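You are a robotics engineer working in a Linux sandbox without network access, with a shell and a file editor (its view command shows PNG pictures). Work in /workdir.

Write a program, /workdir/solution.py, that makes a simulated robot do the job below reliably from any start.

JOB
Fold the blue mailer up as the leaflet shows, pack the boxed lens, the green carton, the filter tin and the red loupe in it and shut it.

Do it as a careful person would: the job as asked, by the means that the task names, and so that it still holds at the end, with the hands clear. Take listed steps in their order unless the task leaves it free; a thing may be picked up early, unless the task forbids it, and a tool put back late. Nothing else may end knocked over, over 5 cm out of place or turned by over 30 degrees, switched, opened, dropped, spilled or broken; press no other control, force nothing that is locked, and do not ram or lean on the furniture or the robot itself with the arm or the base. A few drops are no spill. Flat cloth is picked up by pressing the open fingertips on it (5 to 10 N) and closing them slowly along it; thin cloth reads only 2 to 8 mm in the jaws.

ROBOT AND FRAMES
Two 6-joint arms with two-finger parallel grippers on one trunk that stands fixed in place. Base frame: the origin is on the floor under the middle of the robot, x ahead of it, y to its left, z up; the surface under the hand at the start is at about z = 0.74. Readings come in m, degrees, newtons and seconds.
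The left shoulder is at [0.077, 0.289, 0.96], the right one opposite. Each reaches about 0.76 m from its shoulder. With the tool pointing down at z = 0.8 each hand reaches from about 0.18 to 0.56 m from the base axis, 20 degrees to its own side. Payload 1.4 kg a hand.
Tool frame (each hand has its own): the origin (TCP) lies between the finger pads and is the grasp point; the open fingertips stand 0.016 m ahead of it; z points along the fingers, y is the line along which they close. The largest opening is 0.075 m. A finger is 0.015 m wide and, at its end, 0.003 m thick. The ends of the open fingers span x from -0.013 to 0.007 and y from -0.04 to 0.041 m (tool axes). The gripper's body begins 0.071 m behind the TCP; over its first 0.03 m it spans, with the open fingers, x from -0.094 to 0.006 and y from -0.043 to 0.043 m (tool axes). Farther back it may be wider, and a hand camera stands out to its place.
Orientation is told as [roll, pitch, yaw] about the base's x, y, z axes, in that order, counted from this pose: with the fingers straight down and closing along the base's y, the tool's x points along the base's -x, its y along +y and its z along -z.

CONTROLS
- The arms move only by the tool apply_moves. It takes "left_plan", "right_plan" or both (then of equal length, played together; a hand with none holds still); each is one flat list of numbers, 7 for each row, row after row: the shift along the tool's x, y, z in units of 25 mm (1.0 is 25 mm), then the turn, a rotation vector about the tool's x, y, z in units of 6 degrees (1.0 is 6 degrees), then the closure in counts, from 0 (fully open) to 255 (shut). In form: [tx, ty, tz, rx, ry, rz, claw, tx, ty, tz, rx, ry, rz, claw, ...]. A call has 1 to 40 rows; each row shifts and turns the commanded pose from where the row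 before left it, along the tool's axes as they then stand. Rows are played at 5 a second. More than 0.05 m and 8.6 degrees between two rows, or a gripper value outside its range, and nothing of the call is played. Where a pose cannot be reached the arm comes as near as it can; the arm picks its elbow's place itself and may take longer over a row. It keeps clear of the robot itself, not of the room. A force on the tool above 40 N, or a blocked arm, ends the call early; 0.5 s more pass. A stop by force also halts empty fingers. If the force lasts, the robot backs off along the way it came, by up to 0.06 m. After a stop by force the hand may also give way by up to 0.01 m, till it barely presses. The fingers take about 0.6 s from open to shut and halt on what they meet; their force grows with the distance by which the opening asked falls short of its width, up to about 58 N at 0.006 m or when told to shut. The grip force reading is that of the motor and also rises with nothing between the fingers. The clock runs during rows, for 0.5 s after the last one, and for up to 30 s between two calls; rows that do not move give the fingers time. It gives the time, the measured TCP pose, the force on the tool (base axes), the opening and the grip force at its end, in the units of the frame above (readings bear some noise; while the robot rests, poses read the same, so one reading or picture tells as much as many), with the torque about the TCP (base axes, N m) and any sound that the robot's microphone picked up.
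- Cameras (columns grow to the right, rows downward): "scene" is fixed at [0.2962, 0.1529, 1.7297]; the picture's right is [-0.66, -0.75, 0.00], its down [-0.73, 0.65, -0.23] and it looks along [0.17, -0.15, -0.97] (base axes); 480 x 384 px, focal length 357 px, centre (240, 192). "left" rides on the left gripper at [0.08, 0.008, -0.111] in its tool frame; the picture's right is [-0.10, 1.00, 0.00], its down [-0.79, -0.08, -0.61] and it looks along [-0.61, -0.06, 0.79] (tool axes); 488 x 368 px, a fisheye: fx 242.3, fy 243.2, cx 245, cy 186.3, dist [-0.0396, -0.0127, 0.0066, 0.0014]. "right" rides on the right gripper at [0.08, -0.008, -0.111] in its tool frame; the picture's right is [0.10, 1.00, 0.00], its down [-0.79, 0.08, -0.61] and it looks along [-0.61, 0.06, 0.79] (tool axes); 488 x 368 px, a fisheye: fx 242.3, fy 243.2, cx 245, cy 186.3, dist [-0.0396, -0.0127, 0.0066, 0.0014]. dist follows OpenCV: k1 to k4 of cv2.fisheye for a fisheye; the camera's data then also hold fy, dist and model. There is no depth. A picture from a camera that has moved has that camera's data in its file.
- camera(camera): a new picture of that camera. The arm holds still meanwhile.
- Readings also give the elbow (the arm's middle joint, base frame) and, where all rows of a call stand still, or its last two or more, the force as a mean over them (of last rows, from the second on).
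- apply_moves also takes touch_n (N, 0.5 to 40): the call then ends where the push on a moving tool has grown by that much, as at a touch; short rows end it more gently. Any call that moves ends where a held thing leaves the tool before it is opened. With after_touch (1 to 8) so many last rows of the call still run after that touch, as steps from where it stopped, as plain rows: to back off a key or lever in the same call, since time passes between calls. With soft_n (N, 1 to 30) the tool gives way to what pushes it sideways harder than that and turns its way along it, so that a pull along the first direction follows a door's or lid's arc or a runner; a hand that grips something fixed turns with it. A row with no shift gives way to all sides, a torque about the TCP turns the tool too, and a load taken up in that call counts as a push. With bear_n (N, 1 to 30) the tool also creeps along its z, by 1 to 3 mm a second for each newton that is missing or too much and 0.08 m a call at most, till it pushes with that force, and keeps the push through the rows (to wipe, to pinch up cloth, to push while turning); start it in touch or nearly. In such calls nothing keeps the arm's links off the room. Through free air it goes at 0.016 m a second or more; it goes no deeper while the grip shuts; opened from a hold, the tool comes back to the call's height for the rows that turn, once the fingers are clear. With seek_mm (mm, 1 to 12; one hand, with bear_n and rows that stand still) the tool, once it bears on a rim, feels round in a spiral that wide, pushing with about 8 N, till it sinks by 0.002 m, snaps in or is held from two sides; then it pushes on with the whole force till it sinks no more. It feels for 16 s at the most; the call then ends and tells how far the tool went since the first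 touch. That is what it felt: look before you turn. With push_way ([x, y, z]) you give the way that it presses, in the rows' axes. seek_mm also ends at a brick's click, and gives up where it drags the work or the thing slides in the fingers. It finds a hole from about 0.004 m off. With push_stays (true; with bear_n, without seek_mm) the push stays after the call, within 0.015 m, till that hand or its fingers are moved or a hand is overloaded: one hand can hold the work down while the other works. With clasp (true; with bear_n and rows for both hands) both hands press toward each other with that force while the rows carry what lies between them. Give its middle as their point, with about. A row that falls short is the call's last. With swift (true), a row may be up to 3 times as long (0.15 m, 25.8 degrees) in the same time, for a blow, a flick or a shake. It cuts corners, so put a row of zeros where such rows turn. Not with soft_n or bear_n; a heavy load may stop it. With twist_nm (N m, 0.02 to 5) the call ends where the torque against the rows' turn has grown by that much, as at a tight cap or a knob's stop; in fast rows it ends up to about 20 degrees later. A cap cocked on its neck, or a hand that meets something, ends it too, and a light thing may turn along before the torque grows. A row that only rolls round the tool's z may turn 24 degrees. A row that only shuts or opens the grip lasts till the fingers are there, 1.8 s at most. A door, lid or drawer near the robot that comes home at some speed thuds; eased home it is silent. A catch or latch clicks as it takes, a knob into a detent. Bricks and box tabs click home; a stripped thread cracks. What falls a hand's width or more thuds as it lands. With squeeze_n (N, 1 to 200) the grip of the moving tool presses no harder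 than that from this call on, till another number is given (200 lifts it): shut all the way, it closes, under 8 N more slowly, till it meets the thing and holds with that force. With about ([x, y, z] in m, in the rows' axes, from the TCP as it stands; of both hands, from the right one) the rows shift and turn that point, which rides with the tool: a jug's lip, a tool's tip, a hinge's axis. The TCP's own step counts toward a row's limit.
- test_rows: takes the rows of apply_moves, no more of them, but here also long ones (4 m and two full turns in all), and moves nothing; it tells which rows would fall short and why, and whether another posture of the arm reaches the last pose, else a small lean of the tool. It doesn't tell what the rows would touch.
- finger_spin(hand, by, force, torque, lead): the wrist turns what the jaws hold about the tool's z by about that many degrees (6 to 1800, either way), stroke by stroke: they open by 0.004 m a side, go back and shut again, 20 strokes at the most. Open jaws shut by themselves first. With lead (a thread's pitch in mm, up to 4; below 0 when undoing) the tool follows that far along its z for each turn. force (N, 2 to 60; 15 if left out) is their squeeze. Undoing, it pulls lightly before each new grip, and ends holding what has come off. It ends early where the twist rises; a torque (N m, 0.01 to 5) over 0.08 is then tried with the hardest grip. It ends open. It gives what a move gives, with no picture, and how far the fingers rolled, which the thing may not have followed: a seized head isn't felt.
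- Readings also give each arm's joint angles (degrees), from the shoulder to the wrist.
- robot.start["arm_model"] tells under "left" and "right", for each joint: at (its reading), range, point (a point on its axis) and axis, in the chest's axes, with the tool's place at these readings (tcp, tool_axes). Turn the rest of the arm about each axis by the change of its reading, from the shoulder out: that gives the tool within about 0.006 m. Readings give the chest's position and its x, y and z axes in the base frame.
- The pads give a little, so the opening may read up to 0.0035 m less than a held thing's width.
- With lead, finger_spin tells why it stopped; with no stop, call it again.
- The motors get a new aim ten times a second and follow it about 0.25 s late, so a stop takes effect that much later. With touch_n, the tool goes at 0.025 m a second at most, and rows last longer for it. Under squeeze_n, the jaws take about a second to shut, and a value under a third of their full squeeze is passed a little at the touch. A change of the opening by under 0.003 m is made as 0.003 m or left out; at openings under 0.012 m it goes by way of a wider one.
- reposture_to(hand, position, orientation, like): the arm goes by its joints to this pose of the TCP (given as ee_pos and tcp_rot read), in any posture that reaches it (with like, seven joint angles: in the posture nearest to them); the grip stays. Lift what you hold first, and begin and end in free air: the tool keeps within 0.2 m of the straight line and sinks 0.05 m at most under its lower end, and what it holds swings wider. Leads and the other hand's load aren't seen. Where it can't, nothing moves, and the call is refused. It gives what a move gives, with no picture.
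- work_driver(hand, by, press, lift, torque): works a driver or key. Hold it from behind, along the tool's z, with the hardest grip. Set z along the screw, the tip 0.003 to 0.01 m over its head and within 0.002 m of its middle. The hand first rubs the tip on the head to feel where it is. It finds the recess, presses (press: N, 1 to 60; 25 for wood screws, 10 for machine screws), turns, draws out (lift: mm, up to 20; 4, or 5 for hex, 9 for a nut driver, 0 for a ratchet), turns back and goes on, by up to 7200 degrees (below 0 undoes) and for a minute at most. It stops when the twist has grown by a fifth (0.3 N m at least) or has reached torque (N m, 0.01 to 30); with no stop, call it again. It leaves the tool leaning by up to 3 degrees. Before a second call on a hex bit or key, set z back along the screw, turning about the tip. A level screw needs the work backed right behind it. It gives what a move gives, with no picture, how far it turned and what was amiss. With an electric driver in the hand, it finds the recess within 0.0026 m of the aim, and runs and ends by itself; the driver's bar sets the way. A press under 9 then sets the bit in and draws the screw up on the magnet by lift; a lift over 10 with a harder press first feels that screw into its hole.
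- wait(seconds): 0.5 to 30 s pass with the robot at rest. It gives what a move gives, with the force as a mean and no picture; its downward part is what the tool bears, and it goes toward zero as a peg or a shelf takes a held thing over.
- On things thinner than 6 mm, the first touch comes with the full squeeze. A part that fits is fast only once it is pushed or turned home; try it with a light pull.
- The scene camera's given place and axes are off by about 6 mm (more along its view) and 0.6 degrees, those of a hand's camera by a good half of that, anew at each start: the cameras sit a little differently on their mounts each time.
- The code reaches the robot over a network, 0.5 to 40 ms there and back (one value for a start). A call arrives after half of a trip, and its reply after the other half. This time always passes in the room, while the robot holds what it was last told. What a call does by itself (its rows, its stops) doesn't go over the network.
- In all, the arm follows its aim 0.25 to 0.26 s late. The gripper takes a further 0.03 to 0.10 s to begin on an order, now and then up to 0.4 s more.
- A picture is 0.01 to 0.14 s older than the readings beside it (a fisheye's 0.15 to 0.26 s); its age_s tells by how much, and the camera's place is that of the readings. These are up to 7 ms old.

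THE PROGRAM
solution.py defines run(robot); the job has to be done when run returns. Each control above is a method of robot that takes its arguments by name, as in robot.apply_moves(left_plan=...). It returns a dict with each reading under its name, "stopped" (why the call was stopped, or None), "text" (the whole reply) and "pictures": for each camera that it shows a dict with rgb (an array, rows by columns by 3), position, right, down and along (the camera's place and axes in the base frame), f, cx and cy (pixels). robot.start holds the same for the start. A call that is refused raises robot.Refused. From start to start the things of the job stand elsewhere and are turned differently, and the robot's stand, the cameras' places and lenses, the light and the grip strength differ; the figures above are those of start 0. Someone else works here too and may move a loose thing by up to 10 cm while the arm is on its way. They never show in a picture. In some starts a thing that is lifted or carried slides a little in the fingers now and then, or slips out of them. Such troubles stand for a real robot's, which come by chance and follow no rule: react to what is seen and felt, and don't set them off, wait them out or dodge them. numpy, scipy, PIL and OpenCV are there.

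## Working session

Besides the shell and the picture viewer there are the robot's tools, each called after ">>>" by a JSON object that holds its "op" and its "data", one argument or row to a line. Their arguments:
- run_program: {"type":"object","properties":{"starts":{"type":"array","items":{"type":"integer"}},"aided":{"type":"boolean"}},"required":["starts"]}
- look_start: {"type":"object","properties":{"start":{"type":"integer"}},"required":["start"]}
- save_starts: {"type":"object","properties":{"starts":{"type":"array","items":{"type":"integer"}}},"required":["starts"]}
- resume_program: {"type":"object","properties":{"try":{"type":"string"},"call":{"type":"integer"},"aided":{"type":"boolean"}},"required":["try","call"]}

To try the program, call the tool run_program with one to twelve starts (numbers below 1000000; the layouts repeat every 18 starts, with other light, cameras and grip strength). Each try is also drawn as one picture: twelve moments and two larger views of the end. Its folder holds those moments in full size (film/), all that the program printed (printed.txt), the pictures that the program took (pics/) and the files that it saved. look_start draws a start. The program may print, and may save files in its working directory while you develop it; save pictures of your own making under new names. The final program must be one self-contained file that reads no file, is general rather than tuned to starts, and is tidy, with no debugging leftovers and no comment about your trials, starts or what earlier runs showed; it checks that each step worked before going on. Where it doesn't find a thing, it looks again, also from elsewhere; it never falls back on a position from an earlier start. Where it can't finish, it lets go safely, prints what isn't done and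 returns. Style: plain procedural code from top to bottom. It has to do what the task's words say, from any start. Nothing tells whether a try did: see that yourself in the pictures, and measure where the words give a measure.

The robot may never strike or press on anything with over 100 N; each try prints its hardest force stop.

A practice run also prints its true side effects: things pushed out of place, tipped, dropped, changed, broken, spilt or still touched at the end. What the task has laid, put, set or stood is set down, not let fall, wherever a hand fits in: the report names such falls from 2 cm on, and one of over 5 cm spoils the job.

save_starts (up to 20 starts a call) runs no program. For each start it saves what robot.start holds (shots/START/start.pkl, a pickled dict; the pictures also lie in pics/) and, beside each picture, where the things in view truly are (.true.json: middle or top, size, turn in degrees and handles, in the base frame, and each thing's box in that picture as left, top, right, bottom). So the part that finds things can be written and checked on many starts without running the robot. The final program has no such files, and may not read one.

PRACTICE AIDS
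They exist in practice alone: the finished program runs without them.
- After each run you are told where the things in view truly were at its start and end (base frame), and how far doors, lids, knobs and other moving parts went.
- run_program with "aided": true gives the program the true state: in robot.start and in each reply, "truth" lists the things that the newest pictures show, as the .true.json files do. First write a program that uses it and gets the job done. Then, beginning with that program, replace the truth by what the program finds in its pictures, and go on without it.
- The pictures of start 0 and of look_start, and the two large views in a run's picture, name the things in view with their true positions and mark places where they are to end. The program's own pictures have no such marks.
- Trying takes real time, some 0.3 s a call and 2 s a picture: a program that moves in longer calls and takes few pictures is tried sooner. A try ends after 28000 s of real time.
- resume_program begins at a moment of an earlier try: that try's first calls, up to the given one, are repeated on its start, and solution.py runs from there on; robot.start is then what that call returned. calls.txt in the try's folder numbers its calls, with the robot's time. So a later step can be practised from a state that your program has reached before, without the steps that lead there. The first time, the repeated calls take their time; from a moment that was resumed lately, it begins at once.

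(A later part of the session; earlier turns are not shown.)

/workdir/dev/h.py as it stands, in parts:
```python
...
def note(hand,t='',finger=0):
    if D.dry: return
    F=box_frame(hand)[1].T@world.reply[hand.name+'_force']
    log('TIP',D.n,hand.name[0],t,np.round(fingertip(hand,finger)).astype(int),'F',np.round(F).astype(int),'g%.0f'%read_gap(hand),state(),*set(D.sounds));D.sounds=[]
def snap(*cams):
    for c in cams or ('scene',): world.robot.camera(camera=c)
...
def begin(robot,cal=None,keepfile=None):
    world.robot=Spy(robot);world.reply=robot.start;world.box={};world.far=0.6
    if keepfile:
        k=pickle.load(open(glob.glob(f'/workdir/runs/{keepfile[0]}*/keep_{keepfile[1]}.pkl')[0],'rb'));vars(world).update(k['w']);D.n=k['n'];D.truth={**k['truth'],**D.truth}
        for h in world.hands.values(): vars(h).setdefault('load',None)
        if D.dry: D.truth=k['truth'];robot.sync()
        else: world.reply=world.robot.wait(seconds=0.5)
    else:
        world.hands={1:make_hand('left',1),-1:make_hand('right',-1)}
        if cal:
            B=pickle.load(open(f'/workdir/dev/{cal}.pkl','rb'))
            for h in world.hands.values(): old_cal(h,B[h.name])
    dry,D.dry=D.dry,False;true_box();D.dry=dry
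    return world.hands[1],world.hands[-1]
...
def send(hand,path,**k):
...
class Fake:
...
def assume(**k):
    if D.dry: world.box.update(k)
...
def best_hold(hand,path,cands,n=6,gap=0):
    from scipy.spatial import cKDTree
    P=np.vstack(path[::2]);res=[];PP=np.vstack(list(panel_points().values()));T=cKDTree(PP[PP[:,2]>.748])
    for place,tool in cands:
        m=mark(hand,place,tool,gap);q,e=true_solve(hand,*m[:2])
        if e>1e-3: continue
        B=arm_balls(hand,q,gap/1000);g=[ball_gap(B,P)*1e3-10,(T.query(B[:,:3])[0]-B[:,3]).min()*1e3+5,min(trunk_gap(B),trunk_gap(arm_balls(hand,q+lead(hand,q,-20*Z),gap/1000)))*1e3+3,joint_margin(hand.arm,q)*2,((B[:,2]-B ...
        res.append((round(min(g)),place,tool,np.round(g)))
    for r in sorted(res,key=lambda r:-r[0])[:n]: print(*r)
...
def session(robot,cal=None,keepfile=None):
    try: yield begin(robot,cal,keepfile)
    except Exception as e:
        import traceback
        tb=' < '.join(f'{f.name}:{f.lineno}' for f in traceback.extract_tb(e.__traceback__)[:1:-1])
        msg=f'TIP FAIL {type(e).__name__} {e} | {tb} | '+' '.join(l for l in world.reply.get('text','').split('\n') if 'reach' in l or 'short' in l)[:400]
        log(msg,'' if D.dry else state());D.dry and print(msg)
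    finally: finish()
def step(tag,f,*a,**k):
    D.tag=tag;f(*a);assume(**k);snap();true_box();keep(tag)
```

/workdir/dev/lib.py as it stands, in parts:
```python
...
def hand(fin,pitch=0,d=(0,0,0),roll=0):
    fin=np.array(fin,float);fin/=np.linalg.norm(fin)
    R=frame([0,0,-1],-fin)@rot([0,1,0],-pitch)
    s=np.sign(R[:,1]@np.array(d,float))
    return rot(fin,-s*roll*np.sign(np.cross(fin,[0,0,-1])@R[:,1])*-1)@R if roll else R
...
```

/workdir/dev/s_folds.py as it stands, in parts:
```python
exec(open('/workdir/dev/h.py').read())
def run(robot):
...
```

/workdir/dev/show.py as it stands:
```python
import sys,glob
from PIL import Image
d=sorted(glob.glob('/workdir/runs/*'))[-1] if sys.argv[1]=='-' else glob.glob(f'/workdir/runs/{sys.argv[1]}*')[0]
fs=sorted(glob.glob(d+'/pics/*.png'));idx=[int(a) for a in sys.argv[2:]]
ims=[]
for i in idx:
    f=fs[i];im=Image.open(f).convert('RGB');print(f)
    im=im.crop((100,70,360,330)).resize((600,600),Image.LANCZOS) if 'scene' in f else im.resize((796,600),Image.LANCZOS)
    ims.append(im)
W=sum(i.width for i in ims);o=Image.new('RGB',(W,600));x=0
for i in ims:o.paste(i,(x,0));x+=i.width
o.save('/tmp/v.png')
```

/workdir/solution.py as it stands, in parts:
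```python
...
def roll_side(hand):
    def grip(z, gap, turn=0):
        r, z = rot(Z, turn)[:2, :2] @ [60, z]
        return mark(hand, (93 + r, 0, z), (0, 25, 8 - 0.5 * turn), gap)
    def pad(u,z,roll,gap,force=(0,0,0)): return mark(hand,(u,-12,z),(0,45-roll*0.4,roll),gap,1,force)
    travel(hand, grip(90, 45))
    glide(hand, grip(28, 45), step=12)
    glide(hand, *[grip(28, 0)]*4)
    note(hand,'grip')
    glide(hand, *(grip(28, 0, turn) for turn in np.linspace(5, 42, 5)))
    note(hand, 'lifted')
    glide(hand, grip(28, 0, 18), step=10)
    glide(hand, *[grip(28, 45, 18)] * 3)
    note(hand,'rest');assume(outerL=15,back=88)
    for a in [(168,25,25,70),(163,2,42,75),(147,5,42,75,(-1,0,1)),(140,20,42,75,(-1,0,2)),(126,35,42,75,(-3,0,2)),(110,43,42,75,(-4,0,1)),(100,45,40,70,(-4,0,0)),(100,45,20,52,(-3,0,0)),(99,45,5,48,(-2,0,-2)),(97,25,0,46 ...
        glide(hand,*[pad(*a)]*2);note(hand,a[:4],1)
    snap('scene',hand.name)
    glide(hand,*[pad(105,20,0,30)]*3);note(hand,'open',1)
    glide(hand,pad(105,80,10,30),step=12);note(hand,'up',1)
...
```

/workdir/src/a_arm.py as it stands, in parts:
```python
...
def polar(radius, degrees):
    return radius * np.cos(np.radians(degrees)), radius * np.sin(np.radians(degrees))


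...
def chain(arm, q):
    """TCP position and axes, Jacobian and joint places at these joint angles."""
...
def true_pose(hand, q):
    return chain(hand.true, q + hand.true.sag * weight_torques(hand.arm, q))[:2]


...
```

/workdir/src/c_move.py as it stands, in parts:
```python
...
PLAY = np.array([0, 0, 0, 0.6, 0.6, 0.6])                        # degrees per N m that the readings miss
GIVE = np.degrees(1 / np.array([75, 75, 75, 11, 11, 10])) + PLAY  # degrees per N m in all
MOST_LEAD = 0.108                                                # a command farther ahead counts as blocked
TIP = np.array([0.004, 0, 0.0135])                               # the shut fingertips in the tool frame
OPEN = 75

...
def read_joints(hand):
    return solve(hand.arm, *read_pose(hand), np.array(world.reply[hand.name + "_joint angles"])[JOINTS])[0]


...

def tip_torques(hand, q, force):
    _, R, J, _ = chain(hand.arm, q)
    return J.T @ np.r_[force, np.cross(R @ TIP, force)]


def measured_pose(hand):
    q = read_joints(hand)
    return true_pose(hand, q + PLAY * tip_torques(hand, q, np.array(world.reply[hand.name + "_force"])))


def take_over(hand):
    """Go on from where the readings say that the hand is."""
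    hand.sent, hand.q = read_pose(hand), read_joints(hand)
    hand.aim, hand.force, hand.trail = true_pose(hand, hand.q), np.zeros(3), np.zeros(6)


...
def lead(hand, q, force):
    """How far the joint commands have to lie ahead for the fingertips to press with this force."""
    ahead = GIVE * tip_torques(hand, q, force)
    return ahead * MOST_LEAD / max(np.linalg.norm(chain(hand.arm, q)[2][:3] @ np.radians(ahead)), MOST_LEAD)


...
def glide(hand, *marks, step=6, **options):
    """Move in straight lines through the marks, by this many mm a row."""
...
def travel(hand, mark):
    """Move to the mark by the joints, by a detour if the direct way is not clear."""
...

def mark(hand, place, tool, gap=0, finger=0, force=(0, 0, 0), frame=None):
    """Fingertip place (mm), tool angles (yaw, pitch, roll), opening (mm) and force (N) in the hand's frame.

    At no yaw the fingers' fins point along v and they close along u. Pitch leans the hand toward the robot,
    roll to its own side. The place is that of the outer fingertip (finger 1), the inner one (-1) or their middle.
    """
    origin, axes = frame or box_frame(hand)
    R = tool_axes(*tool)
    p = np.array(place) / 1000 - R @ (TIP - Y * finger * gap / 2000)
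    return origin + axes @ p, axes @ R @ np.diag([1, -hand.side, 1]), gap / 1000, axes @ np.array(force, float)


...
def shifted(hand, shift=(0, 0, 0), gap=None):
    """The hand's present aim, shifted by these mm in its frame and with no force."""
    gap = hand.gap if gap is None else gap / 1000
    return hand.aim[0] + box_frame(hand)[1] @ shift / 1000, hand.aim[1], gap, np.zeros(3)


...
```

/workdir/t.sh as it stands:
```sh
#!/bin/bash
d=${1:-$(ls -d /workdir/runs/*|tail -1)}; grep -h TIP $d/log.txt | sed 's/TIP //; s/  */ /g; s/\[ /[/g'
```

View /tmp/v.png

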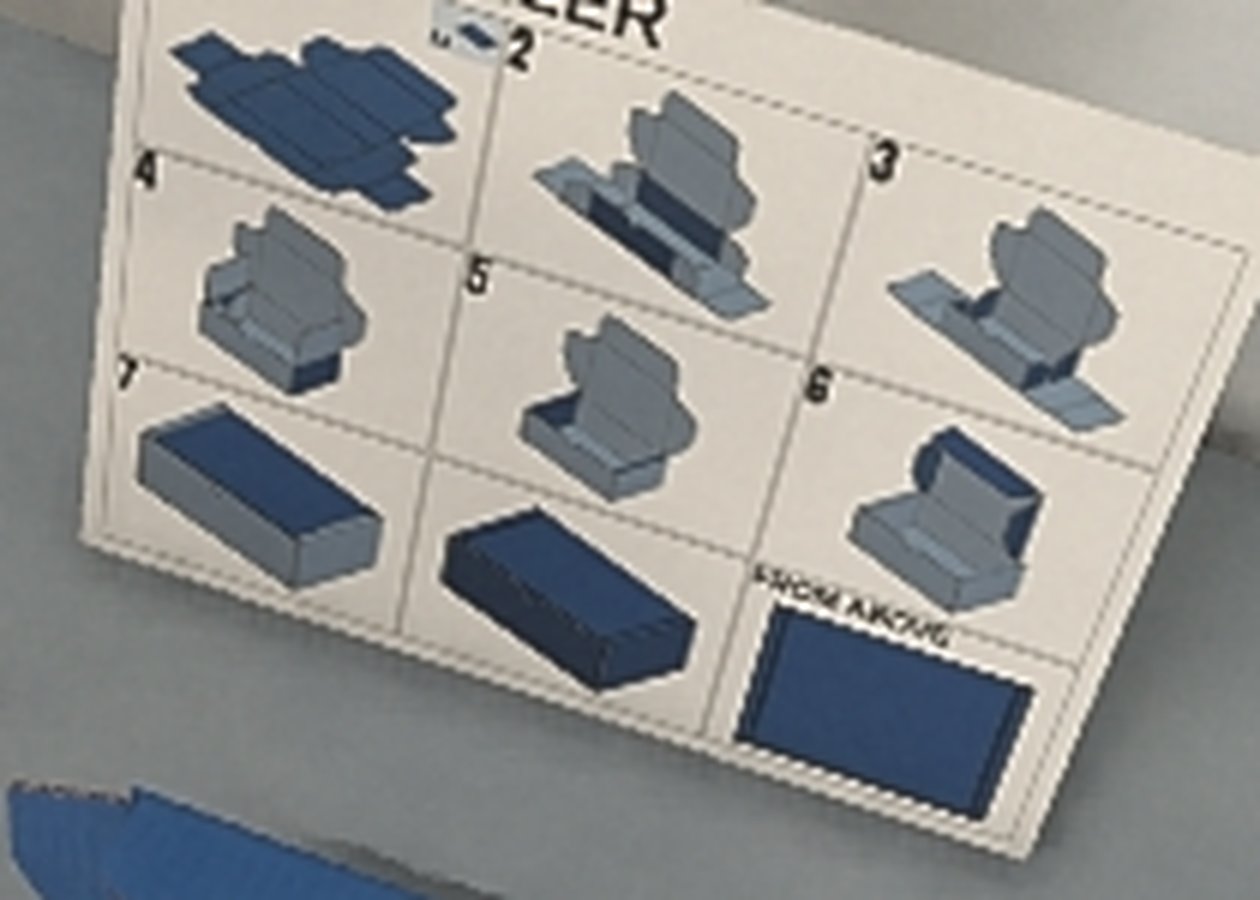

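```bash
cd /workdir
python3 - <<'E'
s=open('solution.py').read()
s=s.replace("(0, 25, 8 - 0.5 * turn), gap)","(0, 25, 8 + 0.55 * turn), gap)")
s=s.replace("(110,43,42,75,(-4,0,1)),(100,45,40,70,(-4,0,0)),(100,45,20,52,(-3,0,0))","(110,45,46,75,(-4,0,1)),(101,49,50,75,(-4,0,0)),(101,49,50,58,(-4,0,0)),(100,47,20,52,(-3,0,0))").replace("glide(hand, grip(28, 0, 18), step=10)","glide(hand, grip(28, 0, 18), step=10);note(hand,'down')")
s=s.replace("def grip(z, gap, turn=0):\n        r, z = rot(Z, turn)[:2, :2] @ [60, z]\n        return mark(hand, (93 + r, 0, z),","def grip(z, gap, turn=0):\n        r, h = polar(60,turn);a,b=polar(z,82-0.55*turn)\n        return mark(hand, (93 + r+a-4, 0, h+b),")
open('solution.py','w').write(s)
E
cd /tmp && python3 /workdir/solution.py
```

```text
  near ('roll', 'l', 'innerL') (-8, array([153,   0,  28]))
  near ('roll', 'l', 'fearL') (-3, array([ 96, -12,  20]))
```

>>> {"op": "resume_program", "data": {
  "try": "045_start4",
  "call": 162,
  "aided": true
}}

```text
start 4: the program ran to its end; ended at 447 s after 30 calls; force stops 0; side effects: none; picture: runs/049_start4/film.png
truly, at the start (base frame, m): blue mailer middle [0.368, 0.029, 0.741], turned -2.0 degrees; boxed lens middle [0.557, 0.261, 0.753], turned -4.0 degrees; blue mailer inside top [0.368, 0.033, 0.743], turned -2.0 degrees; green carton middle [0.381, 0.359, 0.751], turned -169.0 degrees; filter tin middle [0.271, -0.317, 0.75], turned -48.0 degrees; red loupe middle [0.526, -0.381, 0.754], turned -46.0 degrees; blue mailer lid middle [0.374, 0.204, 0.741], turned to -0.0 degrees (shut 90.0, open 0.0); blue mailer back wall middle [0.371, 0.117, 0.741], turned to -0.0 degrees (shut 90.0, open 0.0); blue mailer left lid wing middle [0.271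, 0.209, 0.741], turned to 0.0 degrees (shut 90.0, open 0.0); blue mailer front wall middle [0.364, -0.058, 0.741], turned to 0.0 degrees (shut 90.0, open 0.0); blue mailer left back ear middle [0.255, 0.12, 0.741], turned to 0.0 degrees (shut 90.0, open 0.0); blue mailer tuck flap middle [0.377, 0.286, 0.741], turned to -0.0 degrees (shut 90.0, open 0.0); blue mailer right lid wing middle [0.478, 0.201, 0.741], turned to 0.0 degrees (shut 90.0, open 0.0); blue mailer right back ear middle [0.487, 0.111, 0.741], turned to 0.0 degrees (shut 90.0, open 0.0); blue mailer right front ear middle [0.48, -0.062, 0.741], turned to -0.0 degrees (shut 90.0, open 0.0); blue mailer left front ear middle [0.248, -0.053, 0.741], turned to -0.0 degrees (shut 90.0, open 0.0)
truly, at the end (base frame, m): blue mailer middle [0.384, 0.004, 0.741], turned -90.0 degrees; boxed lens middle [0.557, 0.261, 0.753], turned -4.0 degrees; blue mailer inside top [0.388, 0.004, 0.743], turned -90.0 degrees; green carton middle [0.381, 0.36, 0.751], turned -169.0 degrees; filter tin middle [0.271, -0.317, 0.75], turned -48.0 degrees; red loupe middle [0.526, -0.381, 0.754], turned -46.0 degrees; blue mailer left inner wall middle [0.384, 0.11, 0.808], turned to 71.1 degrees (shut 90.0, open 0.0); blue mailer left wall top middle [0.384, 0.134, 0.791], turned to 28.3 degrees (shut 90.0, open 0.0); blue mailer left front ear middle [0.347, 0.097, 0.773], turned to 83.5 degrees (shut 90.0, open 0.0); blue mailer back wall middle [0.447, 0.004, 0.77], turned to 81.3 degrees (shut 90.0, open 0.0); blue mailer right back ear middle [0.421, -0.088, 0.773], turned to 85.8 degrees (shut 90.0, open 0.0); blue mailer right front ear middle [0.346, -0.088, 0.773], turned to 84.3 degrees (shut 90.0, open 0.0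); blue mailer front wall middle [0.321, 0.004, 0.77], turned to 81.6 degrees (shut 90.0, open 0.0); blue mailer left outer wall middle [0.384, 0.116, 0.764], turned to 51.7 degrees (shut 90.0, open 0.0); blue mailer left back ear middle [0.422, 0.096, 0.773], turned to 85.9 degrees (shut 90.0, open 0.0); blue mailer right outer wall middle [0.384, -0.118, 0.742], turned to 0.7 degrees (shut 90.0, open 0.0)
truly, parts that move: blue mailer lid turns from 90 (shut) to 0 (open) degrees: -0 at the start, -0 to 0.1 on the way, 0.1 at the end; blue mailer back wall turns from 90 (shut) to 0 (open) degrees: -0 at the start, -0 to 83.7 on the way, 81.3 at the end; blue mailer left lid wing turns from 90 (shut) to 0 (open) degrees: 0 at the start, 0 to 0.9 on the way, 0.9 at the end; blue mailer front wall turns from 90 (shut) to 0 (open) degrees: 0 at the start, 0 to 82 on the way, 81.6 at the end; blue mailer left back ear turns from 90 (shut) to 0 (open) degrees: 0 at the start, 0 to 93.9 on the way, 85.9 at the end; blue mailer tuck flap turns from 90 (shut) to 0 (open) degrees: -0 at the start, -0 to -0 on the way, -0 at the end; blue mailer right lid wing turns from 90 (shut) to 0 (open) degrees: 0 at the start, 0 to 0.9 on the way, 0.9 at the end; blue mailer right back ear turns from 90 (shut) to 0 (open) degrees: 0 at the start, 0 to 86.1 on the way, 85.8 at the end
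```

```bash
cd /workdir; ./t.sh
```

```text
166 l grip [159 -2 24] F [0 -1 1] g2 front=82 back=84 tuck=85 fearR=85 bearR=86 fearL=83 bearL=86 topL=7 innerL=76 X=390 yaw=-90
167 l lifted [158 -1 56] F [1 2 -2] g2 outerL=32 innerL=22
168 l down [162 -5 39] F [2 -4 0] g2 outerL=15 innerL=51
169 l rest [156 -1 41] F [-1 -1 0] g45 outerL=12
170 l (168, 25, 25, 70) [168 -11 24] F [0 1 0] g70 
171 l (163, 2, 42, 75) [163 -12 1] F [0 -1 0] g74 
172 l (147, 5, 42, 75) [146 -10 7] F [1 0 0] g74 outerL=17
173 l (140, 20, 42, 75) [138 -9 22] F [1 0 -1] g74 outerL=32 topL=9 innerL=52
174 l (126, 35, 42, 75) [121 -9 40] F [2 -1 -1] g74 outerL=58
175 l (110, 45, 46, 75) [104 -11 50] F [2 -1 -1] g74 fearL=88 bearL=88 outerL=81
176 l (101, 49, 50, 75) [96 -13 51] F [1 -1 0] g74 fearL=90 bearL=90 outerL=90
177 l (101, 49, 50, 58) [95 -14 52] F [3 0 2] g58 fearL=93 bearL=94
178 l (100, 47, 20, 52) [95 -14 49] F [3 -1 0] g52 topL=11 innerL=78 Y=2
179 l (99, 45, 5, 48) [96 -12 44] F [1 0 1] g49 fearL=90 bearL=90 topL=14 innerL=99
180 l (97, 25, 0, 46) [96 -14 22] F [1 0 1] g46 topL=16 innerL=118
182 l (97, 20, 0, 30) [97 -11 20] F [-2 0 1] g30 topL=25 innerL=127
184 l (97, 20, 0, 18) [96 -13 20] F [0 1 0] g17 topL=44 innerL=123 X=388
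185 l (96, 20, 0, 0) [99 -13 20] F [0 1 -1] g8 topL=56 X=385
186 l (96, 20, 0, 0) [99 -14 20] F [0 0 -1] g8 Y=4
187 l (96, 20, 0, 0) [99 -13 20] F [-1 1 0] g8 
190 l open [104 -11 22] F [1 -1 1] g30 topL=40 innerL=113 X=387 Y=7
191 l up [105 -11 80] F [0 0 0] g29 back=81 fearL=84 bearL=86 outerL=52 topL=28 innerL=71 X=384 Y=4
== keep roll call 192 
```

```bash
cd /workdir
python3 - <<'E'
s=open('src/c_move.py').read()
s=s.replace('''def tip_torques(hand, q, force):
    _, R, J, _ = chain(hand.arm, q)
    return J.T @ np.r_[force, np.cross(R @ TIP, force)]


def measured_pose(hand):
    q = read_joints(hand)
    return true_pose(hand, q + PLAY * tip_torques(hand, q, np.array(world.reply[hand.name + "_force"])))
''','''def wrench(force, lever):
    return np.r_[force, np.cross(lever, force)]


def measured_pose(hand):
    q = read_joints(hand)
    _, R, J, _ = chain(hand.arm, q)
    return true_pose(hand, q + PLAY * (J.T @ wrench(world.reply[hand.name + "_force"], R @ TIP)))
''')
s=s.replace("true_pose(hand, hand.q), np.zeros(3), np.zeros(6)","true_pose(hand, hand.q), np.zeros(6), np.zeros(6)")
s=s.replace('''    """How far the joint commands have to lie ahead for the fingertips to press with this force."""
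    ahead = GIVE * tip_torques(hand, q, force)
    return ahead * MOST_LEAD / max(np.linalg.norm(chain(hand.arm, q)[2][:3] @ np.radians(ahead)), MOST_LEAD)''','''    """How far the joint commands have to lie ahead for the hand to press with this force and torque."""
    J = chain(hand.arm, q)[2]
    ahead = GIVE * (J.T @ force)
    return ahead * MOST_LEAD / max(np.linalg.norm(J[:3] @ np.radians(ahead)), MOST_LEAD)''')
s=s.replace("force=(0, 0, 0), frame=None):","force=(0, 0, 0), frame=None, at=TIP):")
s=s.replace("    return origin + axes @ p, axes @ R @ np.diag([1, -hand.side, 1]), gap / 1000, axes @ np.array(force, float)","    R = axes @ R @ np.diag([1, -hand.side, 1])\n    return origin + axes @ p, R, gap / 1000, wrench(axes @ force, R @ at)")
s=s.replace("hand.aim[1], gap, np.zeros(3)","hand.aim[1], gap, np.zeros(6)")
s=s.replace("OPEN = 75","PALM = np.array([0.006, 0, -0.071])                               # the palm's edge on the camera's side\nOPEN = 75")
open('src/c_move.py','w').write(s)
s=open('dev/h.py').read()
s=s.replace("vars(h).setdefault('load',None)","vars(h).setdefault('load',None);h.force=h.force if len(h.force)==6 else wrench(h.force,h.aim[1]@TIP)")
s=s.replace("lead(hand,q,-20*Z)","lead(hand,q,wrench(-20*Z,m[1]@TIP))")
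open('dev/h.py','w').write(s)
E
grep -n "call" runs/048_start4/calls.txt | tail -14 | cut -c1-150; tail -14 runs/048_start4/calls.txt | cut -c1-150
```

```text
176 429.5 s apply_moves
177 431.2 s apply_moves
178 432.8 s apply_moves
179 434.9 s apply_moves
180 436.0 s apply_moves
181 437.2 s apply_moves
182 438.3 s apply_moves
183 439.3 s apply_moves
184 440.2 s apply_moves
185 440.2 s camera
186 440.3 s camera
187 441.6 s apply_moves
188 443.4 s apply_moves
189 443.4 s camera
```

```bash
cd /workdir; cat > solution.py <<'E'
exec(open('/workdir/dev/h.py').read())
def pad(hand,u,z,roll,gap,force=(0,0,0)): return mark(hand,(u,-12,z),(0,45-roll*0.4,roll),gap,1,force)
def roll_side(hand):
    def grip(z, gap, turn=0):
        r, z = rot(Z, turn)[:2, :2] @ [60, z]
        return mark(hand, (93 + r, 0, z), (0, 30, 5 - 0.2 * turn), gap)
    travel(hand, grip(90, 45))
    glide(hand, grip(28, 45), step=12)
    glide(hand, *[grip(28, 0)]*4)
    glide(hand, *(grip(28, 0, turn) for turn in np.linspace(5, 42, 5)))
    note(hand, 'lifted')
    glide(hand, grip(28, 0, 18), step=10)
    glide(hand, *[grip(28, 45, 18)] * 3)
    note(hand,'rest');assume(outerL=15,back=85)
    glide(hand,*[pad(hand,*a) for a in [(168,25,25,70),(163,2,42,75),(147,5,42,75,(-1,0,1)),(140,20,42,75,(-1,0,2)),(126,35,42,75,(-3,0,2)),(110,45,46,75,(-4,0,1)),(101,49,48,75,(-4,0,0)),(101,49,48,60,(-4,0,0)),(100,47,20,52,(-3,0,0)),(99,45,5,48,(-2,0,-2)),(97,25,0,46,(-2,0,-3))]])
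    note(hand,'down',1)
    glide(hand,*[pad(hand,96,20,0,g) for g in (36,28,20,13,13,13)]);note(hand,'13',1)
def press(hand):
    def palm(z,gap,f): return mark(hand,(95.5,22,z),(0,50,0),gap,1,(0,0,-f),at=PALM)
    for a in [(18,13,0),(10,13,0),(8,13,5),(7,13,12),(7,13,20),(7,13,27),(7,0,27),(7,0,27),(8,13,0),(10,30,0),(80,30,0)]:
        glide(hand,*[palm(*a)]*3);note(hand,a,1)
        if a==(7,13,27): snap(hand.name)
def run(robot):
  with session(robot,keepfile=('045','walls')) as (L,R):
    step('roll',roll_side,L)
    step('press',press,L)
if __name__=='__main__': run(Fake(4))
E
cd /tmp && python3 /workdir/solution.py
```

```text
  near ('roll', 'l', 'innerL') (-8, array([153,   0,  28]))
  near ('roll', 'l', 'tuck') (-4, array([119,   0,  61]))
  near ('roll', 'l', 'fearL') (-3, array([ 76, -12,  23]))
  near ('press', 'l', 'fearL') (-5, array([89,  5, 19]))
  near ('press', 'l', 'bearL') (-3, array([80, 22, 16]))
  near ('press', 'l', 'innerL') (-6, array([96, 22,  7]))
  near ('press', 'l', 'tuck') (-5, array([80, 22, 80]))
```

>>> {"op": "resume_program", "data": {
  "try": "045_start4",
  "call": 162,
  "aided": true
}}

```text
start 4: the program ran to its end; ended at 452 s after 25 calls; force stops 0; side effects: mailer is still touched; mailer front is still touched; picture: runs/050_start4/film.png
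truly, at the start (base frame, m): blue mailer middle [0.368, 0.029, 0.741], turned -2.0 degrees; boxed lens middle [0.557, 0.261, 0.753], turned -4.0 degrees; blue mailer inside top [0.368, 0.033, 0.743], turned -2.0 degrees; green carton middle [0.381, 0.359, 0.751], turned -169.0 degrees; filter tin middle [0.271, -0.317, 0.75], turned -48.0 degrees; red loupe middle [0.526, -0.381, 0.754], turned -46.0 degrees; blue mailer lid middle [0.374, 0.204, 0.741], turned to -0.0 degrees (shut 90.0, open 0.0); blue mailer back wall middle [0.371, 0.117, 0.741], turned to -0.0 degrees (shut 90.0, open 0.0); blue mailer left lid wing middle [0.271, 0.209, 0.741], turned to 0.0 degrees (shut 90.0, open 0.0); blue mailer front wall middle [0.364, -0.058, 0.741], turned to 0.0 degrees (shut 90.0, open 0.0); blue mailer left back ear middle [0.255, 0.12, 0.741], turned to 0.0 degrees (shut 90.0, open 0.0); blue mailer tuck flap middle [0.377, 0.286, 0.741], turned to -0.0 degrees (shut 90.0, open 0.0); blue mailer right lid wing middle [0.478, 0.201, 0.741], turned to 0.0 degrees (shut 90.0, open 0.0); blue mailer right back ear middle [0.487, 0.111, 0.741], turned to 0.0 degrees (shut 90.0, open 0.0); blue mailer right front ear middle [0.48, -0.062, 0.741], turned to -0.0 degrees (shut 90.0, open 0.0); blue mailer left front ear middle [0.248, -0.053, 0.741], turned to -0.0 degrees (shut 90.0, open 0.0)
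truly, at the end (base frame, m): blue mailer middle [0.408, -0.001, 0.741], turned -95.0 degrees; boxed lens middle [0.557, 0.261, 0.753], turned -4.0 degrees; green carton middle [0.381, 0.36, 0.751], turned -169.0 degrees; filter tin middle [0.271, -0.317, 0.75], turned -48.0 degrees; red loupe middle [0.526, -0.381, 0.754], turned -46.0 degrees; blue mailer left inner wall middle [0.417, 0.101, 0.8], turned to 84.2 degrees (shut 90.0, open 0.0); blue mailer front wall middle [0.345, 0.004, 0.77], turned to 81.3 degrees (shut 90.0, open 0.0); blue mailer right front ear middle [0.364, -0.09, 0.773], turned to 84.4 degrees (shut 90.0, open 0.0); blue mailer left front ear middle [0.379, 0.094, 0.773], turned to 83.2 degrees (shut 90.0, open 0.0); blue mailer left outer wall middle [0.417, 0.11, 0.764], turned to 51.8 degrees (shut 90.0, open 0.0); blue mailer left back ear middle [0.453, 0.087, 0.773], turned to 85.7 degrees (shut 90.0, open 0.0); blue mailer right back ear middle [0.438, -0.096, 0.773], turned to 85.9 degrees (shut 90.0, open 0.0); blue mailer back wall middle [0.471, -0.006, 0.77], turned to 81.8 degrees (shut 90.0, open 0.0); blue mailer left lid wing middle [0.492, 0.096, 0.857], turned to 0.9 degrees (shut 90.0, open 0.0); blue mailer right outer wall middle [0.398, -0.123, 0.742], turned to 0.2 degrees (shut 90.0, open 0.0); blue mailer lid middle [0.484, -0.007, 0.856], turned to 0.0 degrees (shut 90.0, open 0.0)
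truly, parts that move: blue mailer lid turns from 90 (shut) to 0 (open) degrees: -0 at the start, -0 to 0.1 on the way, 0 at the end; blue mailer back wall turns from 90 (shut) to 0 (open) degrees: -0 at the start, -0 to 83.7 on the way, 81.8 at the end; blue mailer left lid wing turns from 90 (shut) to 0 (open) degrees: 0 at the start, 0 to 0.9 on the way, 0.9 at the end; blue mailer front wall turns from 90 (shut) to 0 (open) degrees: 0 at the start, 0 to 82.1 on the way, 81.3 at the end; blue mailer left back ear turns from 90 (shut) to 0 (open) degrees: 0 at the start, 0 to 90 on the way, 85.7 at the end; blue mailer tuck flap turns from 90 (shut) to 0 (open) degrees: -0 at the start, -0 to -0 on the way, -0 at the end; blue mailer right lid wing turns from 90 (shut) to 0 (open) degrees: 0 at the start, 0 to 0.9 on the way, 0.9 at the end; blue mailer right back ear turns from 90 (shut) to 0 (open) degrees: 0 at the start, 0 to 86.1 on the way, 85.9 at the end
```

```bash
cd /workdir; ./t.sh
```

```text
167 l lifted [144 -2 58] F [4 0 0] g2 front=82 back=84 tuck=85 fearR=85 bearR=86 fearL=83 bearL=86 outerL=31 topL=8 innerL=60 X=390 yaw=-90
169 l rest [145 0 43] F [0 0 0] g45 outerL=11 innerL=70
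171 l down [96 -13 23] F [2 0 2] g46 fearL=90 bearL=90 outerL=90 topL=14 innerL=120
173 l 13 [96 -12 20] F [0 0 0] g12 topL=52 innerL=122
== keep roll call 174 
175 l (18, 13, 0) [94 18 17] F [0 -1 1] g12 topL=55 X=408 Y=-3 yaw=-95
176 l (10, 13, 0) [94 22 14] F [1 -3 5] g12 innerL=121
177 l (8, 13, 5) [94 24 10] F [0 -2 5] g11 topL=58
178 l (7, 13, 12) [96 26 11] F [2 -4 17] g12 
179 l (7, 13, 20) [96 26 11] F [2 -4 23] g12 
180 l (7, 13, 27) [98 26 9] F [2 -4 26] g12 
182 l (7, 0, 27) [97 26 11] F [-1 -1 22] g9 
183 l (7, 0, 27) [98 25 11] F [0 -2 23] g9 topL=59
184 l (8, 13, 0) [95 24 9] F [2 -1 2] g13 topL=55
185 l (10, 30, 0) [96 24 10] F [2 -1 1] g30 back=82 topL=43 innerL=116 X=410 Y=-1
186 l (80, 30, 0) [96 24 80] F [0 1 0] g30 fearL=83 bearL=86 outerL=52 topL=31 innerL=84 X=408
== keep press call 187 
```

```bash
cd /workdir; python3 - <<'E'
s=open('solution.py').read()
s=s.replace("    glide(hand,*[pad(hand,96,20,0,g) for g in (36,28,20,13,13,13)]);note(hand,'13',1)\n","")
s=s.replace("for a in [(18,13,0),(10,13,0),(8,13,5),(7,13,12),(7,13,20),(7,13,27),(7,0,27),(7,0,27),(8,13,0),(10,30,0),(80,30,0)]:","for a in [(20,44,0),(18,30,0),(16,20,0),(14,13,0),(8,13,5),(7,13,12),(7,13,20),(7,13,27),(7,13,34),(7,17,34),(7,0,34),(8,13,0),(10,30,0),(80,30,0)]:")
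s=s.replace("mark(hand,(95.5,22,z)","mark(hand,(96,22,z)")
open('solution.py','w').write(s)
E
cd /tmp && python3 /workdir/solution.py; cd /workdir; python3 dev/show.py - -2
```

```text
  near ('roll', 'l', 'innerL') (-8, array([153,   0,  28]))
  near ('roll', 'l', 'tuck') (-4, array([119,   0,  61]))
  near ('roll', 'l', 'fearL') (-2, array([ 74, -12,  25]))
  near ('press', 'l', 'fearL') (-4, array([74, -1, 23]))
  near ('press', 'l', 'bearL') (-3, array([78, 22, 19]))
  near ('press', 'l', 'innerL') (-7, array([96, 22,  7]))
  near ('press', 'l', 'tuck') (-5, array([81, 22, 80]))
/workdir/runs/050_start4/pics/228_left.png
```

>>> {"op": "resume_program", "data": {
  "try": "045_start4",
  "call": 162,
  "aided": true
}}

```text
start 4: the program ran to its end; ended at 440 s after 18 calls; force stops 1, the hardest at 43 N; side effects: mailer left side is still touched; mailer left inner is still touched; picture: runs/051_start4/film.png
truly, at the start (base frame, m): blue mailer middle [0.368, 0.029, 0.741], turned -2.0 degrees; boxed lens middle [0.557, 0.261, 0.753], turned -4.0 degrees; blue mailer inside top [0.368, 0.033, 0.743], turned -2.0 degrees; green carton middle [0.381, 0.359, 0.751], turned -169.0 degrees; filter tin middle [0.271, -0.317, 0.75], turned -48.0 degrees; red loupe middle [0.526, -0.381, 0.754], turned -46.0 degrees; blue mailer lid middle [0.374, 0.204, 0.741], turned to -0.0 degrees (shut 90.0, open 0.0); blue mailer back wall middle [0.371, 0.117, 0.741], turned to -0.0 degrees (shut 90.0, open 0.0); blue mailer left lid wing middle [0.271, 0.209, 0.741], turned to 0.0 degrees (shut 90.0, open 0.0); blue mailer front wall middle [0.364, -0.058, 0.741], turned to 0.0 degrees (shut 90.0, open 0.0); blue mailer left back ear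 middle [0.255, 0.12, 0.741], turned to 0.0 degrees (shut 90.0, open 0.0); blue mailer tuck flap middle [0.377, 0.286, 0.741], turned to -0.0 degrees (shut 90.0, open 0.0); blue mailer right lid wing middle [0.478, 0.201, 0.741], turned to 0.0 degrees (shut 90.0, open 0.0); blue mailer right back ear middle [0.487, 0.111, 0.741], turned to 0.0 degrees (shut 90.0, open 0.0); blue mailer right front ear middle [0.48, -0.062, 0.741], turned to -0.0 degrees (shut 90.0, open 0.0); blue mailer left front ear middle [0.248, -0.053, 0.741], turned to -0.0 degrees (shut 90.0, open 0.0)
truly, at the end (base frame, m): blue mailer middle [0.389, 0.001, 0.743], turned -91.0 degrees; boxed lens middle [0.557, 0.261, 0.753], turned -4.0 degrees; green carton middle [0.381, 0.36, 0.751], turned -169.0 degrees; filter tin middle [0.271, -0.317, 0.75], turned -48.0 degrees; red loupe middle [0.526, -0.381, 0.754], turned -46.0 degrees; blue mailer left outer wall middle [0.391, 0.094, 0.771], turned to 90.4 degrees (shut 90.0, open 0.0); blue mailer left inner wall middle [0.39, 0.077, 0.783], turned to 137.2 degrees (shut 90.0, open 0.0); blue mailer left front ear middle [0.354, 0.092, 0.773], turned to 89.9 degrees (shut 90.0, open 0.0); blue mailer left wall top middle [0.39, 0.094, 0.803], turned to 8.7 degrees (shut 90.0, open 0.0); blue mailer left back ear middle [0.427, 0.091, 0.773], turned to 90.0 degrees (shut 90.0, open 0.0); blue mailer front wall middle [0.326, 0.003, 0.771], turned to 82.3 degrees (shut 90.0, open 0.0); blue mailer back wall middle [0.451, 0.0, 0.772], turned to 83.1 degrees (shut 90.0, open 0.0); blue mailer right front ear middle [0.35, -0.09, 0.775], turned to 84.6 degrees (shut 90.0, open 0.0); blue mailer right back ear middle [0.423, -0.091, 0.775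], turned to 86.1 degrees (shut 90.0, open 0.0); blue mailer right outer wall middle [0.387, -0.122, 0.745], turned to 0.1 degrees (shut 90.0, open 0.0); blue mailer left lid wing middle [0.463, 0.105, 0.858], turned to 0.9 degrees (shut 90.0, open 0.0)
truly, parts that move: blue mailer lid turns from 90 (shut) to 0 (open) degrees: -0 at the start, -0 to 0.1 on the way, 0.1 at the end; blue mailer back wall turns from 90 (shut) to 0 (open) degrees: -0 at the start, -0 to 83.7 on the way, 83.1 at the end; blue mailer left lid wing turns from 90 (shut) to 0 (open) degrees: 0 at the start, 0 to 0.9 on the way, 0.9 at the end; blue mailer front wall turns from 90 (shut) to 0 (open) degrees: 0 at the start, 0 to 82.3 on the way, 82.3 at the end; blue mailer left back ear turns from 90 (shut) to 0 (open) degrees: 0 at the start, 0 to 90 on the way, 90 at the end; blue mailer tuck flap turns from 90 (shut) to 0 (open) degrees: -0 at the start, -0 to -0 on the way, -0 at the end; blue mailer right lid wing turns from 90 (shut) to 0 (open) degrees: 0 at the start, 0 to 0.9 on the way, 0.9 at the end; blue mailer right back ear turns from 90 (shut) to 0 (open) degrees: 0 at the start, 0 to 86.1 on the way, 86.1 at the end
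```

```bash
cd /workdir; ./t.sh;python3 dev/show.py - -2
```

```text
167 l lifted [144 -4 58] F [6 0 0] g2 front=82 back=84 tuck=85 fearR=85 bearR=86 fearL=83 bearL=86 outerL=32 topL=8 innerL=60 X=390 yaw=-90
169 l rest [144 0 43] F [-1 1 0] g45 outerL=11 innerL=70
171 l down [96 -13 22] F [2 -1 2] g46 fearL=90 bearL=90 outerL=90 topL=14 innerL=120
== keep roll call 172 
173 l (20, 44, 0) [100 0 10] F [2 -11 7] g44 innerL=122
174 l (18, 30, 0) [95 3 11] F [-5 -7 7] g38 topL=7 innerL=135
175 l (16, 20, 0) [94 5 12] F [-8 -7 14] g38 
176 l (14, 13, 0) [93 6 12] F [-10 -8 17] g38 topL=5
177 l (8, 13, 5) [94 7 12] F [-8 -10 25] g38 innerL=137
178 l (7, 13, 12) [95 9 12] F [-8 -9 32] g38 
179 l (7, 13, 20) [99 7 9] F [-8 -9 37] g37 
FAIL Trouble the left arm was stopped: stopped in row 2 (left hand): the force on the tool passed its limit at 43 N (the readings are from after the stop); the commanded pose is now the measured one | send:86 < send:82 < glide:99 < press:20 < step:129 | topL=9
/workdir/runs/051_start4/pics/208_scene.png
```

```bash
cd /workdir; python3 - <<'E'
s=open('solution.py').read()
s=s.replace(",(97,25,0,46,(-2,0,-3))]])","]])")
s=s.replace("[(20,44,0),(18,30,0),(16,20,0),(14,13,0),(8,13,5),(7,13,12),(7,13,20),(7,13,27),(7,13,34),(7,17,34),(7,0,34),","[(27,46,2),(24,30,0),(22,20,0),(20,13,0),(8,13,5),(7,13,12),(7,13,20),(7,13,27),(7,17,27),(7,0,27),")
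s=s.replace("mark(hand,(96,22,z)","mark(hand,(96,20,z)")
open('solution.py','w').write(s)
E
cd /tmp && python3 /workdir/solution.py
```

```text
  near ('roll', 'l', 'innerL') (-8, array([153,   0,  28]))
  near ('roll', 'l', 'tuck') (-4, array([119,   0,  61]))
  near ('press', 'l', 'bearL') (-2, array([81, 20, 16]))
  near ('press', 'l', 'fearL') (-3, array([90, 20,  8]))
  near ('press', 'l', 'innerL') (-7, array([96, 20,  7]))
  near ('press', 'l', 'tuck') (-3, array([81, 20, 80]))
```

>>> {"op": "resume_program", "data": {
  "try": "045_start4",
  "call": 162,
  "aided": true
}}

```text
start 4: the program ran to its end; ended at 439 s after 17 calls; force stops 1, the hardest at 41 N; side effects: mailer is still touched; mailer left side is still touched; mailer left roll is still touched; mailer left inner is still touched; mailer does not stay where it was left; picture: runs/052_start4/film.png
truly, at the start (base frame, m): blue mailer middle [0.368, 0.029, 0.741], turned -2.0 degrees; boxed lens middle [0.557, 0.261, 0.753], turned -4.0 degrees; blue mailer inside top [0.368, 0.033, 0.743], turned -2.0 degrees; green carton middle [0.381, 0.359, 0.751], turned -169.0 degrees; filter tin middle [0.271, -0.317, 0.75], turned -48.0 degrees; red loupe middle [0.526, -0.381, 0.754], turned -46.0 degrees; blue mailer lid middle [0.374, 0.204, 0.741], turned to -0.0 degrees (shut 90.0, open 0.0); blue mailer back wall middle [0.371, 0.117, 0.741], turned to -0.0 degrees (shut 90.0, open 0.0); blue mailer left lid wing middle [0.271, 0.209, 0.741], turned to 0.0 degrees (shut 90.0, open 0.0); blue mailer front wall middle [0.364, -0.058, 0.741], turned to 0.0 degrees (shut 90.0, open 0.0); blue mailer left back ear middle [0.255, 0.12, 0.741], turned to 0.0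 degrees (shut 90.0, open 0.0); blue mailer tuck flap middle [0.377, 0.286, 0.741], turned to -0.0 degrees (shut 90.0, open 0.0); blue mailer right lid wing middle [0.478, 0.201, 0.741], turned to 0.0 degrees (shut 90.0, open 0.0); blue mailer right back ear middle [0.487, 0.111, 0.741], turned to 0.0 degrees (shut 90.0, open 0.0); blue mailer right front ear middle [0.48, -0.062, 0.741], turned to -0.0 degrees (shut 90.0, open 0.0); blue mailer left front ear middle [0.248, -0.053, 0.741], turned to -0.0 degrees (shut 90.0, open 0.0)
truly, at the end (base frame, m): blue mailer middle [0.389, 0.002, 0.743], turned -91.0 degrees; boxed lens middle [0.557, 0.261, 0.753], turned -4.0 degrees; green carton middle [0.381, 0.36, 0.751], turned -169.0 degrees; filter tin middle [0.271, -0.317, 0.75], turned -48.0 degrees; red loupe middle [0.526, -0.381, 0.754], turned -46.0 degrees; blue mailer left inner wall middle [0.39, 0.076, 0.788], turned to 138.4 degrees (shut 90.0, open 0.0); blue mailer left outer wall middle [0.39, 0.096, 0.771], turned to 89.2 degrees (shut 90.0, open 0.0); blue mailer left front ear middle [0.354, 0.093, 0.772], turned to 89.4 degrees (shut 90.0, open 0.0); blue mailer left wall top middle [0.39, 0.097, 0.804], turned to -4.9 degrees (shut 90.0, open 0.0); blue mailer left back ear middle [0.427, 0.092, 0.773], turned to 89.4 degrees (shut 90.0, open 0.0); blue mailer front wall middle [0.326, 0.003, 0.771], turned to 82.8 degrees (shut 90.0, open 0.0); blue mailer back wall middle [0.451, 0.001, 0.773], turned to 83.1 degrees (shut 90.0, open 0.0); blue mailer right front ear middle [0.351, -0.089, 0.775], turned to 84.6 degrees (shut 90.0, open 0.0); blue mailer right back ear middle [0.424, -0.09, 0.776], turned to 86.1 degrees (shut 90.0, open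 0.0); blue mailer right outer wall middle [0.387, -0.121, 0.745], turned to 0.1 degrees (shut 90.0, open 0.0); blue mailer left lid wing middle [0.462, 0.106, 0.858], turned to 0.9 degrees (shut 90.0, open 0.0)
truly, parts that move: blue mailer lid turns from 90 (shut) to 0 (open) degrees: -0 at the start, -0 to 0.1 on the way, 0.1 at the end; blue mailer back wall turns from 90 (shut) to 0 (open) degrees: -0 at the start, -0 to 83.7 on the way, 83.1 at the end; blue mailer left lid wing turns from 90 (shut) to 0 (open) degrees: 0 at the start, 0 to 0.9 on the way, 0.9 at the end; blue mailer front wall turns from 90 (shut) to 0 (open) degrees: 0 at the start, 0 to 82.8 on the way, 82.8 at the end; blue mailer left back ear turns from 90 (shut) to 0 (open) degrees: 0 at the start, 0 to 89.7 on the way, 89.4 at the end; blue mailer tuck flap turns from 90 (shut) to 0 (open) degrees: -0 at the start, -0 to -0 on the way, -0 at the end; blue mailer right lid wing turns from 90 (shut) to 0 (open) degrees: 0 at the start, 0 to 0.9 on the way, 0.9 at the end; blue mailer right back ear turns from 90 (shut) to 0 (open) degrees: 0 at the start, 0 to 86.1 on the way, 86.1 at the end
```

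```bash
cd /workdir; ./t.sh;python3 dev/show.py - -2
```

```text
167 l lifted [144 -3 58] F [4 0 0] g2 front=82 back=84 tuck=85 fearR=85 bearR=86 fearL=83 bearL=86 outerL=30 topL=9 innerL=60 X=390 yaw=-90
169 l rest [145 -1 43] F [0 0 0] g45 outerL=11 innerL=70
170 l down [96 -11 45] F [3 0 2] g48 fearL=90 bearL=90 outerL=90 topL=12 innerL=101
== keep roll call 171 
172 l (27, 46, 2) [101 7 16] F [1 -2 1] g47 outerL=87 innerL=120
173 l (24, 30, 0) [97 10 15] F [-5 -2 0] g43 outerL=89 topL=-6 innerL=137 Y=2
174 l (22, 20, 0) [96 11 15] F [-6 -2 4] g43 
175 l (20, 13, 0) [95 12 16] F [-8 -2 9] g43 
176 l (8, 13, 5) [96 14 16] F [-6 -6 22] g43 
177 l (7, 13, 12) [97 15 16] F [-6 -9 34] g43 topL=-7
178 l (7, 13, 20) [101 13 13] F [-6 -7 37] g43 innerL=139
FAIL Trouble the left arm was stopped: stopped in row 2 (left hand): the force on the tool passed its limit at 41 N (the readings are from after the stop); the commanded pose is now the measured one | send:86 < send:82 < glide:99 < press:20 < step:129 | topL=-5
/workdir/runs/052_start4/pics/208_scene.png
```

```bash
cd /workdir
python3 - <<'E'
s=open('solution.py').read()
a=s.index("def press(");b=s.index("def run(")
s=s[:a]+'''def press(hand):
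    def palm(z,gap,f): return mark(hand,(96,16,z),(0,49,0),gap,1,(0,0,-f),at=PALM)
    for a in [(50,42,1),(42,38,2),(33,32,2),(26,24,2),(22,16,2),(20,12,2),(8,12,5),(7,12,12),(7,12,20),(7,12,27),(7,17,27),(7,0,27),(8,13,0),(10,30,0),(60,30,0)]:
        glide(hand,*[palm(*a)]*2);note(hand,a,1)
        if a==(7,12,27): snap(hand.name)
'''+s[b:]
s=s.replace(",(100,47,20,52,(-3,0,0)),(99,45,5,48,(-2,0,-2))]])","]],mark(hand,(100,16,51),(0,45,25),48,1,(-3,2,0)))")
open('solution.py','w').write(s)
E
cd /tmp && python3 /workdir/solution.py
```

```text
  near ('roll', 'l', 'innerL') (-8, array([153,   0,  28]))
  near ('roll', 'l', 'tuck') (-4, array([119,   0,  61]))
  near ('press', 'l', 'bearL') (0, array([81, 16, 16]))
  near ('press', 'l', 'fearL') (-3, array([85, 16,  9]))
  near ('press', 'l', 'innerL') (-6, array([96, 16,  7]))
```

>>> {"op": "resume_program", "data": {
  "try": "045_start4",
  "call": 162,
  "aided": true
}}

```text
start 4: the program ran to its end; ended at 452 s after 29 calls; force stops 0; side effects: mailer is still touched; mailer left side is still touched; mailer left inner is still touched; picture: runs/053_start4/film.png
truly, at the start (base frame, m): blue mailer middle [0.368, 0.029, 0.741], turned -2.0 degrees; boxed lens middle [0.557, 0.261, 0.753], turned -4.0 degrees; blue mailer inside top [0.368, 0.033, 0.743], turned -2.0 degrees; green carton middle [0.381, 0.359, 0.751], turned -169.0 degrees; filter tin middle [0.271, -0.317, 0.75], turned -48.0 degrees; red loupe middle [0.526, -0.381, 0.754], turned -46.0 degrees; blue mailer lid middle [0.374, 0.204, 0.741], turned to -0.0 degrees (shut 90.0, open 0.0); blue mailer back wall middle [0.371, 0.117, 0.741], turned to -0.0 degrees (shut 90.0, open 0.0); blue mailer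 left lid wing middle [0.271, 0.209, 0.741], turned to 0.0 degrees (shut 90.0, open 0.0); blue mailer front wall middle [0.364, -0.058, 0.741], turned to 0.0 degrees (shut 90.0, open 0.0); blue mailer left back ear middle [0.255, 0.12, 0.741], turned to 0.0 degrees (shut 90.0, open 0.0); blue mailer tuck flap middle [0.377, 0.286, 0.741], turned to -0.0 degrees (shut 90.0, open 0.0); blue mailer right lid wing middle [0.478, 0.201, 0.741], turned to 0.0 degrees (shut 90.0, open 0.0); blue mailer right back ear middle [0.487, 0.111, 0.741], turned to 0.0 degrees (shut 90.0, open 0.0); blue mailer right front ear middle [0.48, -0.062, 0.741], turned to -0.0 degrees (shut 90.0, open 0.0); blue mailer left front ear middle [0.248, -0.053, 0.741], turned to -0.0 degrees (shut 90.0, open 0.0)
truly, at the end (base frame, m): blue mailer middle [0.388, 0.006, 0.743], turned -90.0 degrees; boxed lens middle [0.557, 0.261, 0.753], turned -4.0 degrees; green carton middle [0.381, 0.36, 0.751], turned -169.0 degrees; filter tin middle [0.271, -0.317, 0.75], turned -48.0 degrees; red loupe middle [0.526, -0.381, 0.754], turned -46.0 degrees; blue mailer left wall top middle [0.387, 0.101, 0.805], turned to 38.9 degrees (shut 90.0, open 0.0); blue mailer left inner wall middle [0.387, 0.078, 0.789], turned to 96.1 degrees (shut 90.0, open 0.0); blue mailer left outer wall middle [0.387, 0.101, 0.774], turned to 85.6 degrees (shut 90.0, open 0.0); blue mailer left back ear middle [0.424, 0.097, 0.775], turned to 88.7 degrees (shut 90.0, open 0.0); blue mailer left front ear middle [0.35, 0.096, 0.775], turned to 88.7 degrees (shut 90.0, open 0.0); blue mailer right front ear middle [0.351, -0.087, 0.772], turned to 84.4 degrees (shut 90.0, open 0.0); blue mailer right back ear middle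 [0.425, -0.086, 0.772], turned to 85.9 degrees (shut 90.0, open 0.0); blue mailer front wall middle [0.325, 0.006, 0.771], turned to 82.5 degrees (shut 90.0, open 0.0); blue mailer back wall middle [0.45, 0.006, 0.772], turned to 82.6 degrees (shut 90.0, open 0.0); blue mailer right outer wall middle [0.388, -0.116, 0.741], turned to 0.9 degrees (shut 90.0, open 0.0); blue mailer left lid wing middle [0.461, 0.108, 0.86], turned to 0.9 degrees (shut 90.0, open 0.0)
truly, parts that move: blue mailer lid turns from 90 (shut) to 0 (open) degrees: -0 at the start, -0 to 0.1 on the way, 0.1 at the end; blue mailer back wall turns from 90 (shut) to 0 (open) degrees: -0 at the start, -0 to 83.7 on the way, 82.6 at the end; blue mailer left lid wing turns from 90 (shut) to 0 (open) degrees: 0 at the start, 0 to 0.9 on the way, 0.9 at the end; blue mailer front wall turns from 90 (shut) to 0 (open) degrees: 0 at the start, 0 to 82.8 on the way, 82.5 at the end; blue mailer left back ear turns from 90 (shut) to 0 (open) degrees: 0 at the start, 0 to 90.1 on the way, 88.7 at the end; blue mailer tuck flap turns from 90 (shut) to 0 (open) degrees: -0 at the start, -0 to -0 on the way, -0 at the end; blue mailer right lid wing turns from 90 (shut) to 0 (open) degrees: 0 at the start, 0 to 0.9 on the way, 0.9 at the end; blue mailer right back ear turns from 90 (shut) to 0 (open) degrees: 0 at the start, 0 to 86.1 on the way, 85.9 at the end
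```

```bash
cd /workdir; ./t.sh;python3 dev/show.py - -2
```

```text
167 l lifted [144 -2 58] F [4 1 0] g2 front=82 back=84 tuck=85 fearR=85 bearR=86 fearL=83 bearL=86 outerL=30 topL=8 innerL=61 X=390 yaw=-90
169 l rest [145 0 43] F [0 0 0] g45 outerL=11 innerL=70
170 l down [96 17 53] F [3 -2 1] g48 fearL=90 bearL=90 outerL=90 topL=10 innerL=72
== keep roll call 171 
172 l (50, 42, 1) [100 19 50] F [2 0 1] g42 back=81 outerL=87 topL=12 innerL=107
173 l (42, 38, 2) [100 18 39] F [2 -1 1] g36 outerL=88 topL=14 innerL=121
174 l (33, 32, 2) [97 18 32] F [0 1 2] g31 outerL=90 innerL=129
176 l (26, 24, 2) [98 17 30] F [3 -4 5] g22 topL=29 innerL=127
177 l (22, 16, 2) [97 19 29] F [1 -4 7] g16 topL=42 innerL=124
179 l (20, 12, 2) [96 19 27] F [1 -4 7] g13 topL=51 innerL=122
180 l (8, 12, 5) [98 22 15] F [2 -5 8] g13 topL=53
181 l (7, 12, 12) [98 24 16] F [1 -4 18] g12 
183 l (7, 12, 20) [99 24 17] F [2 -1 23] g12 topL=57 innerL=119 X=392
184 l (7, 12, 27) [103 22 12] F [1 0 25] g12 topL=61 innerL=116
186 l (7, 17, 27) [101 24 12] F [2 -2 26] g17 back=82 topL=71 innerL=100
187 l (7, 0, 27) [100 26 15] F [-4 0 23] g8 topL=70 innerL=111
188 l (8, 13, 0) [96 22 13] F [1 -2 4] g13 topL=65
189 l (10, 30, 0) [97 22 15] F [2 0 4] g30 topL=55 innerL=104
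190 l (60, 30, 0) [105 10 51] F [0 -1 -1] g30 outerL=86 topL=39 innerL=96 X=388 Y=6
== keep press call 191 
/workdir/runs/053_start4/pics/231_left.png
```

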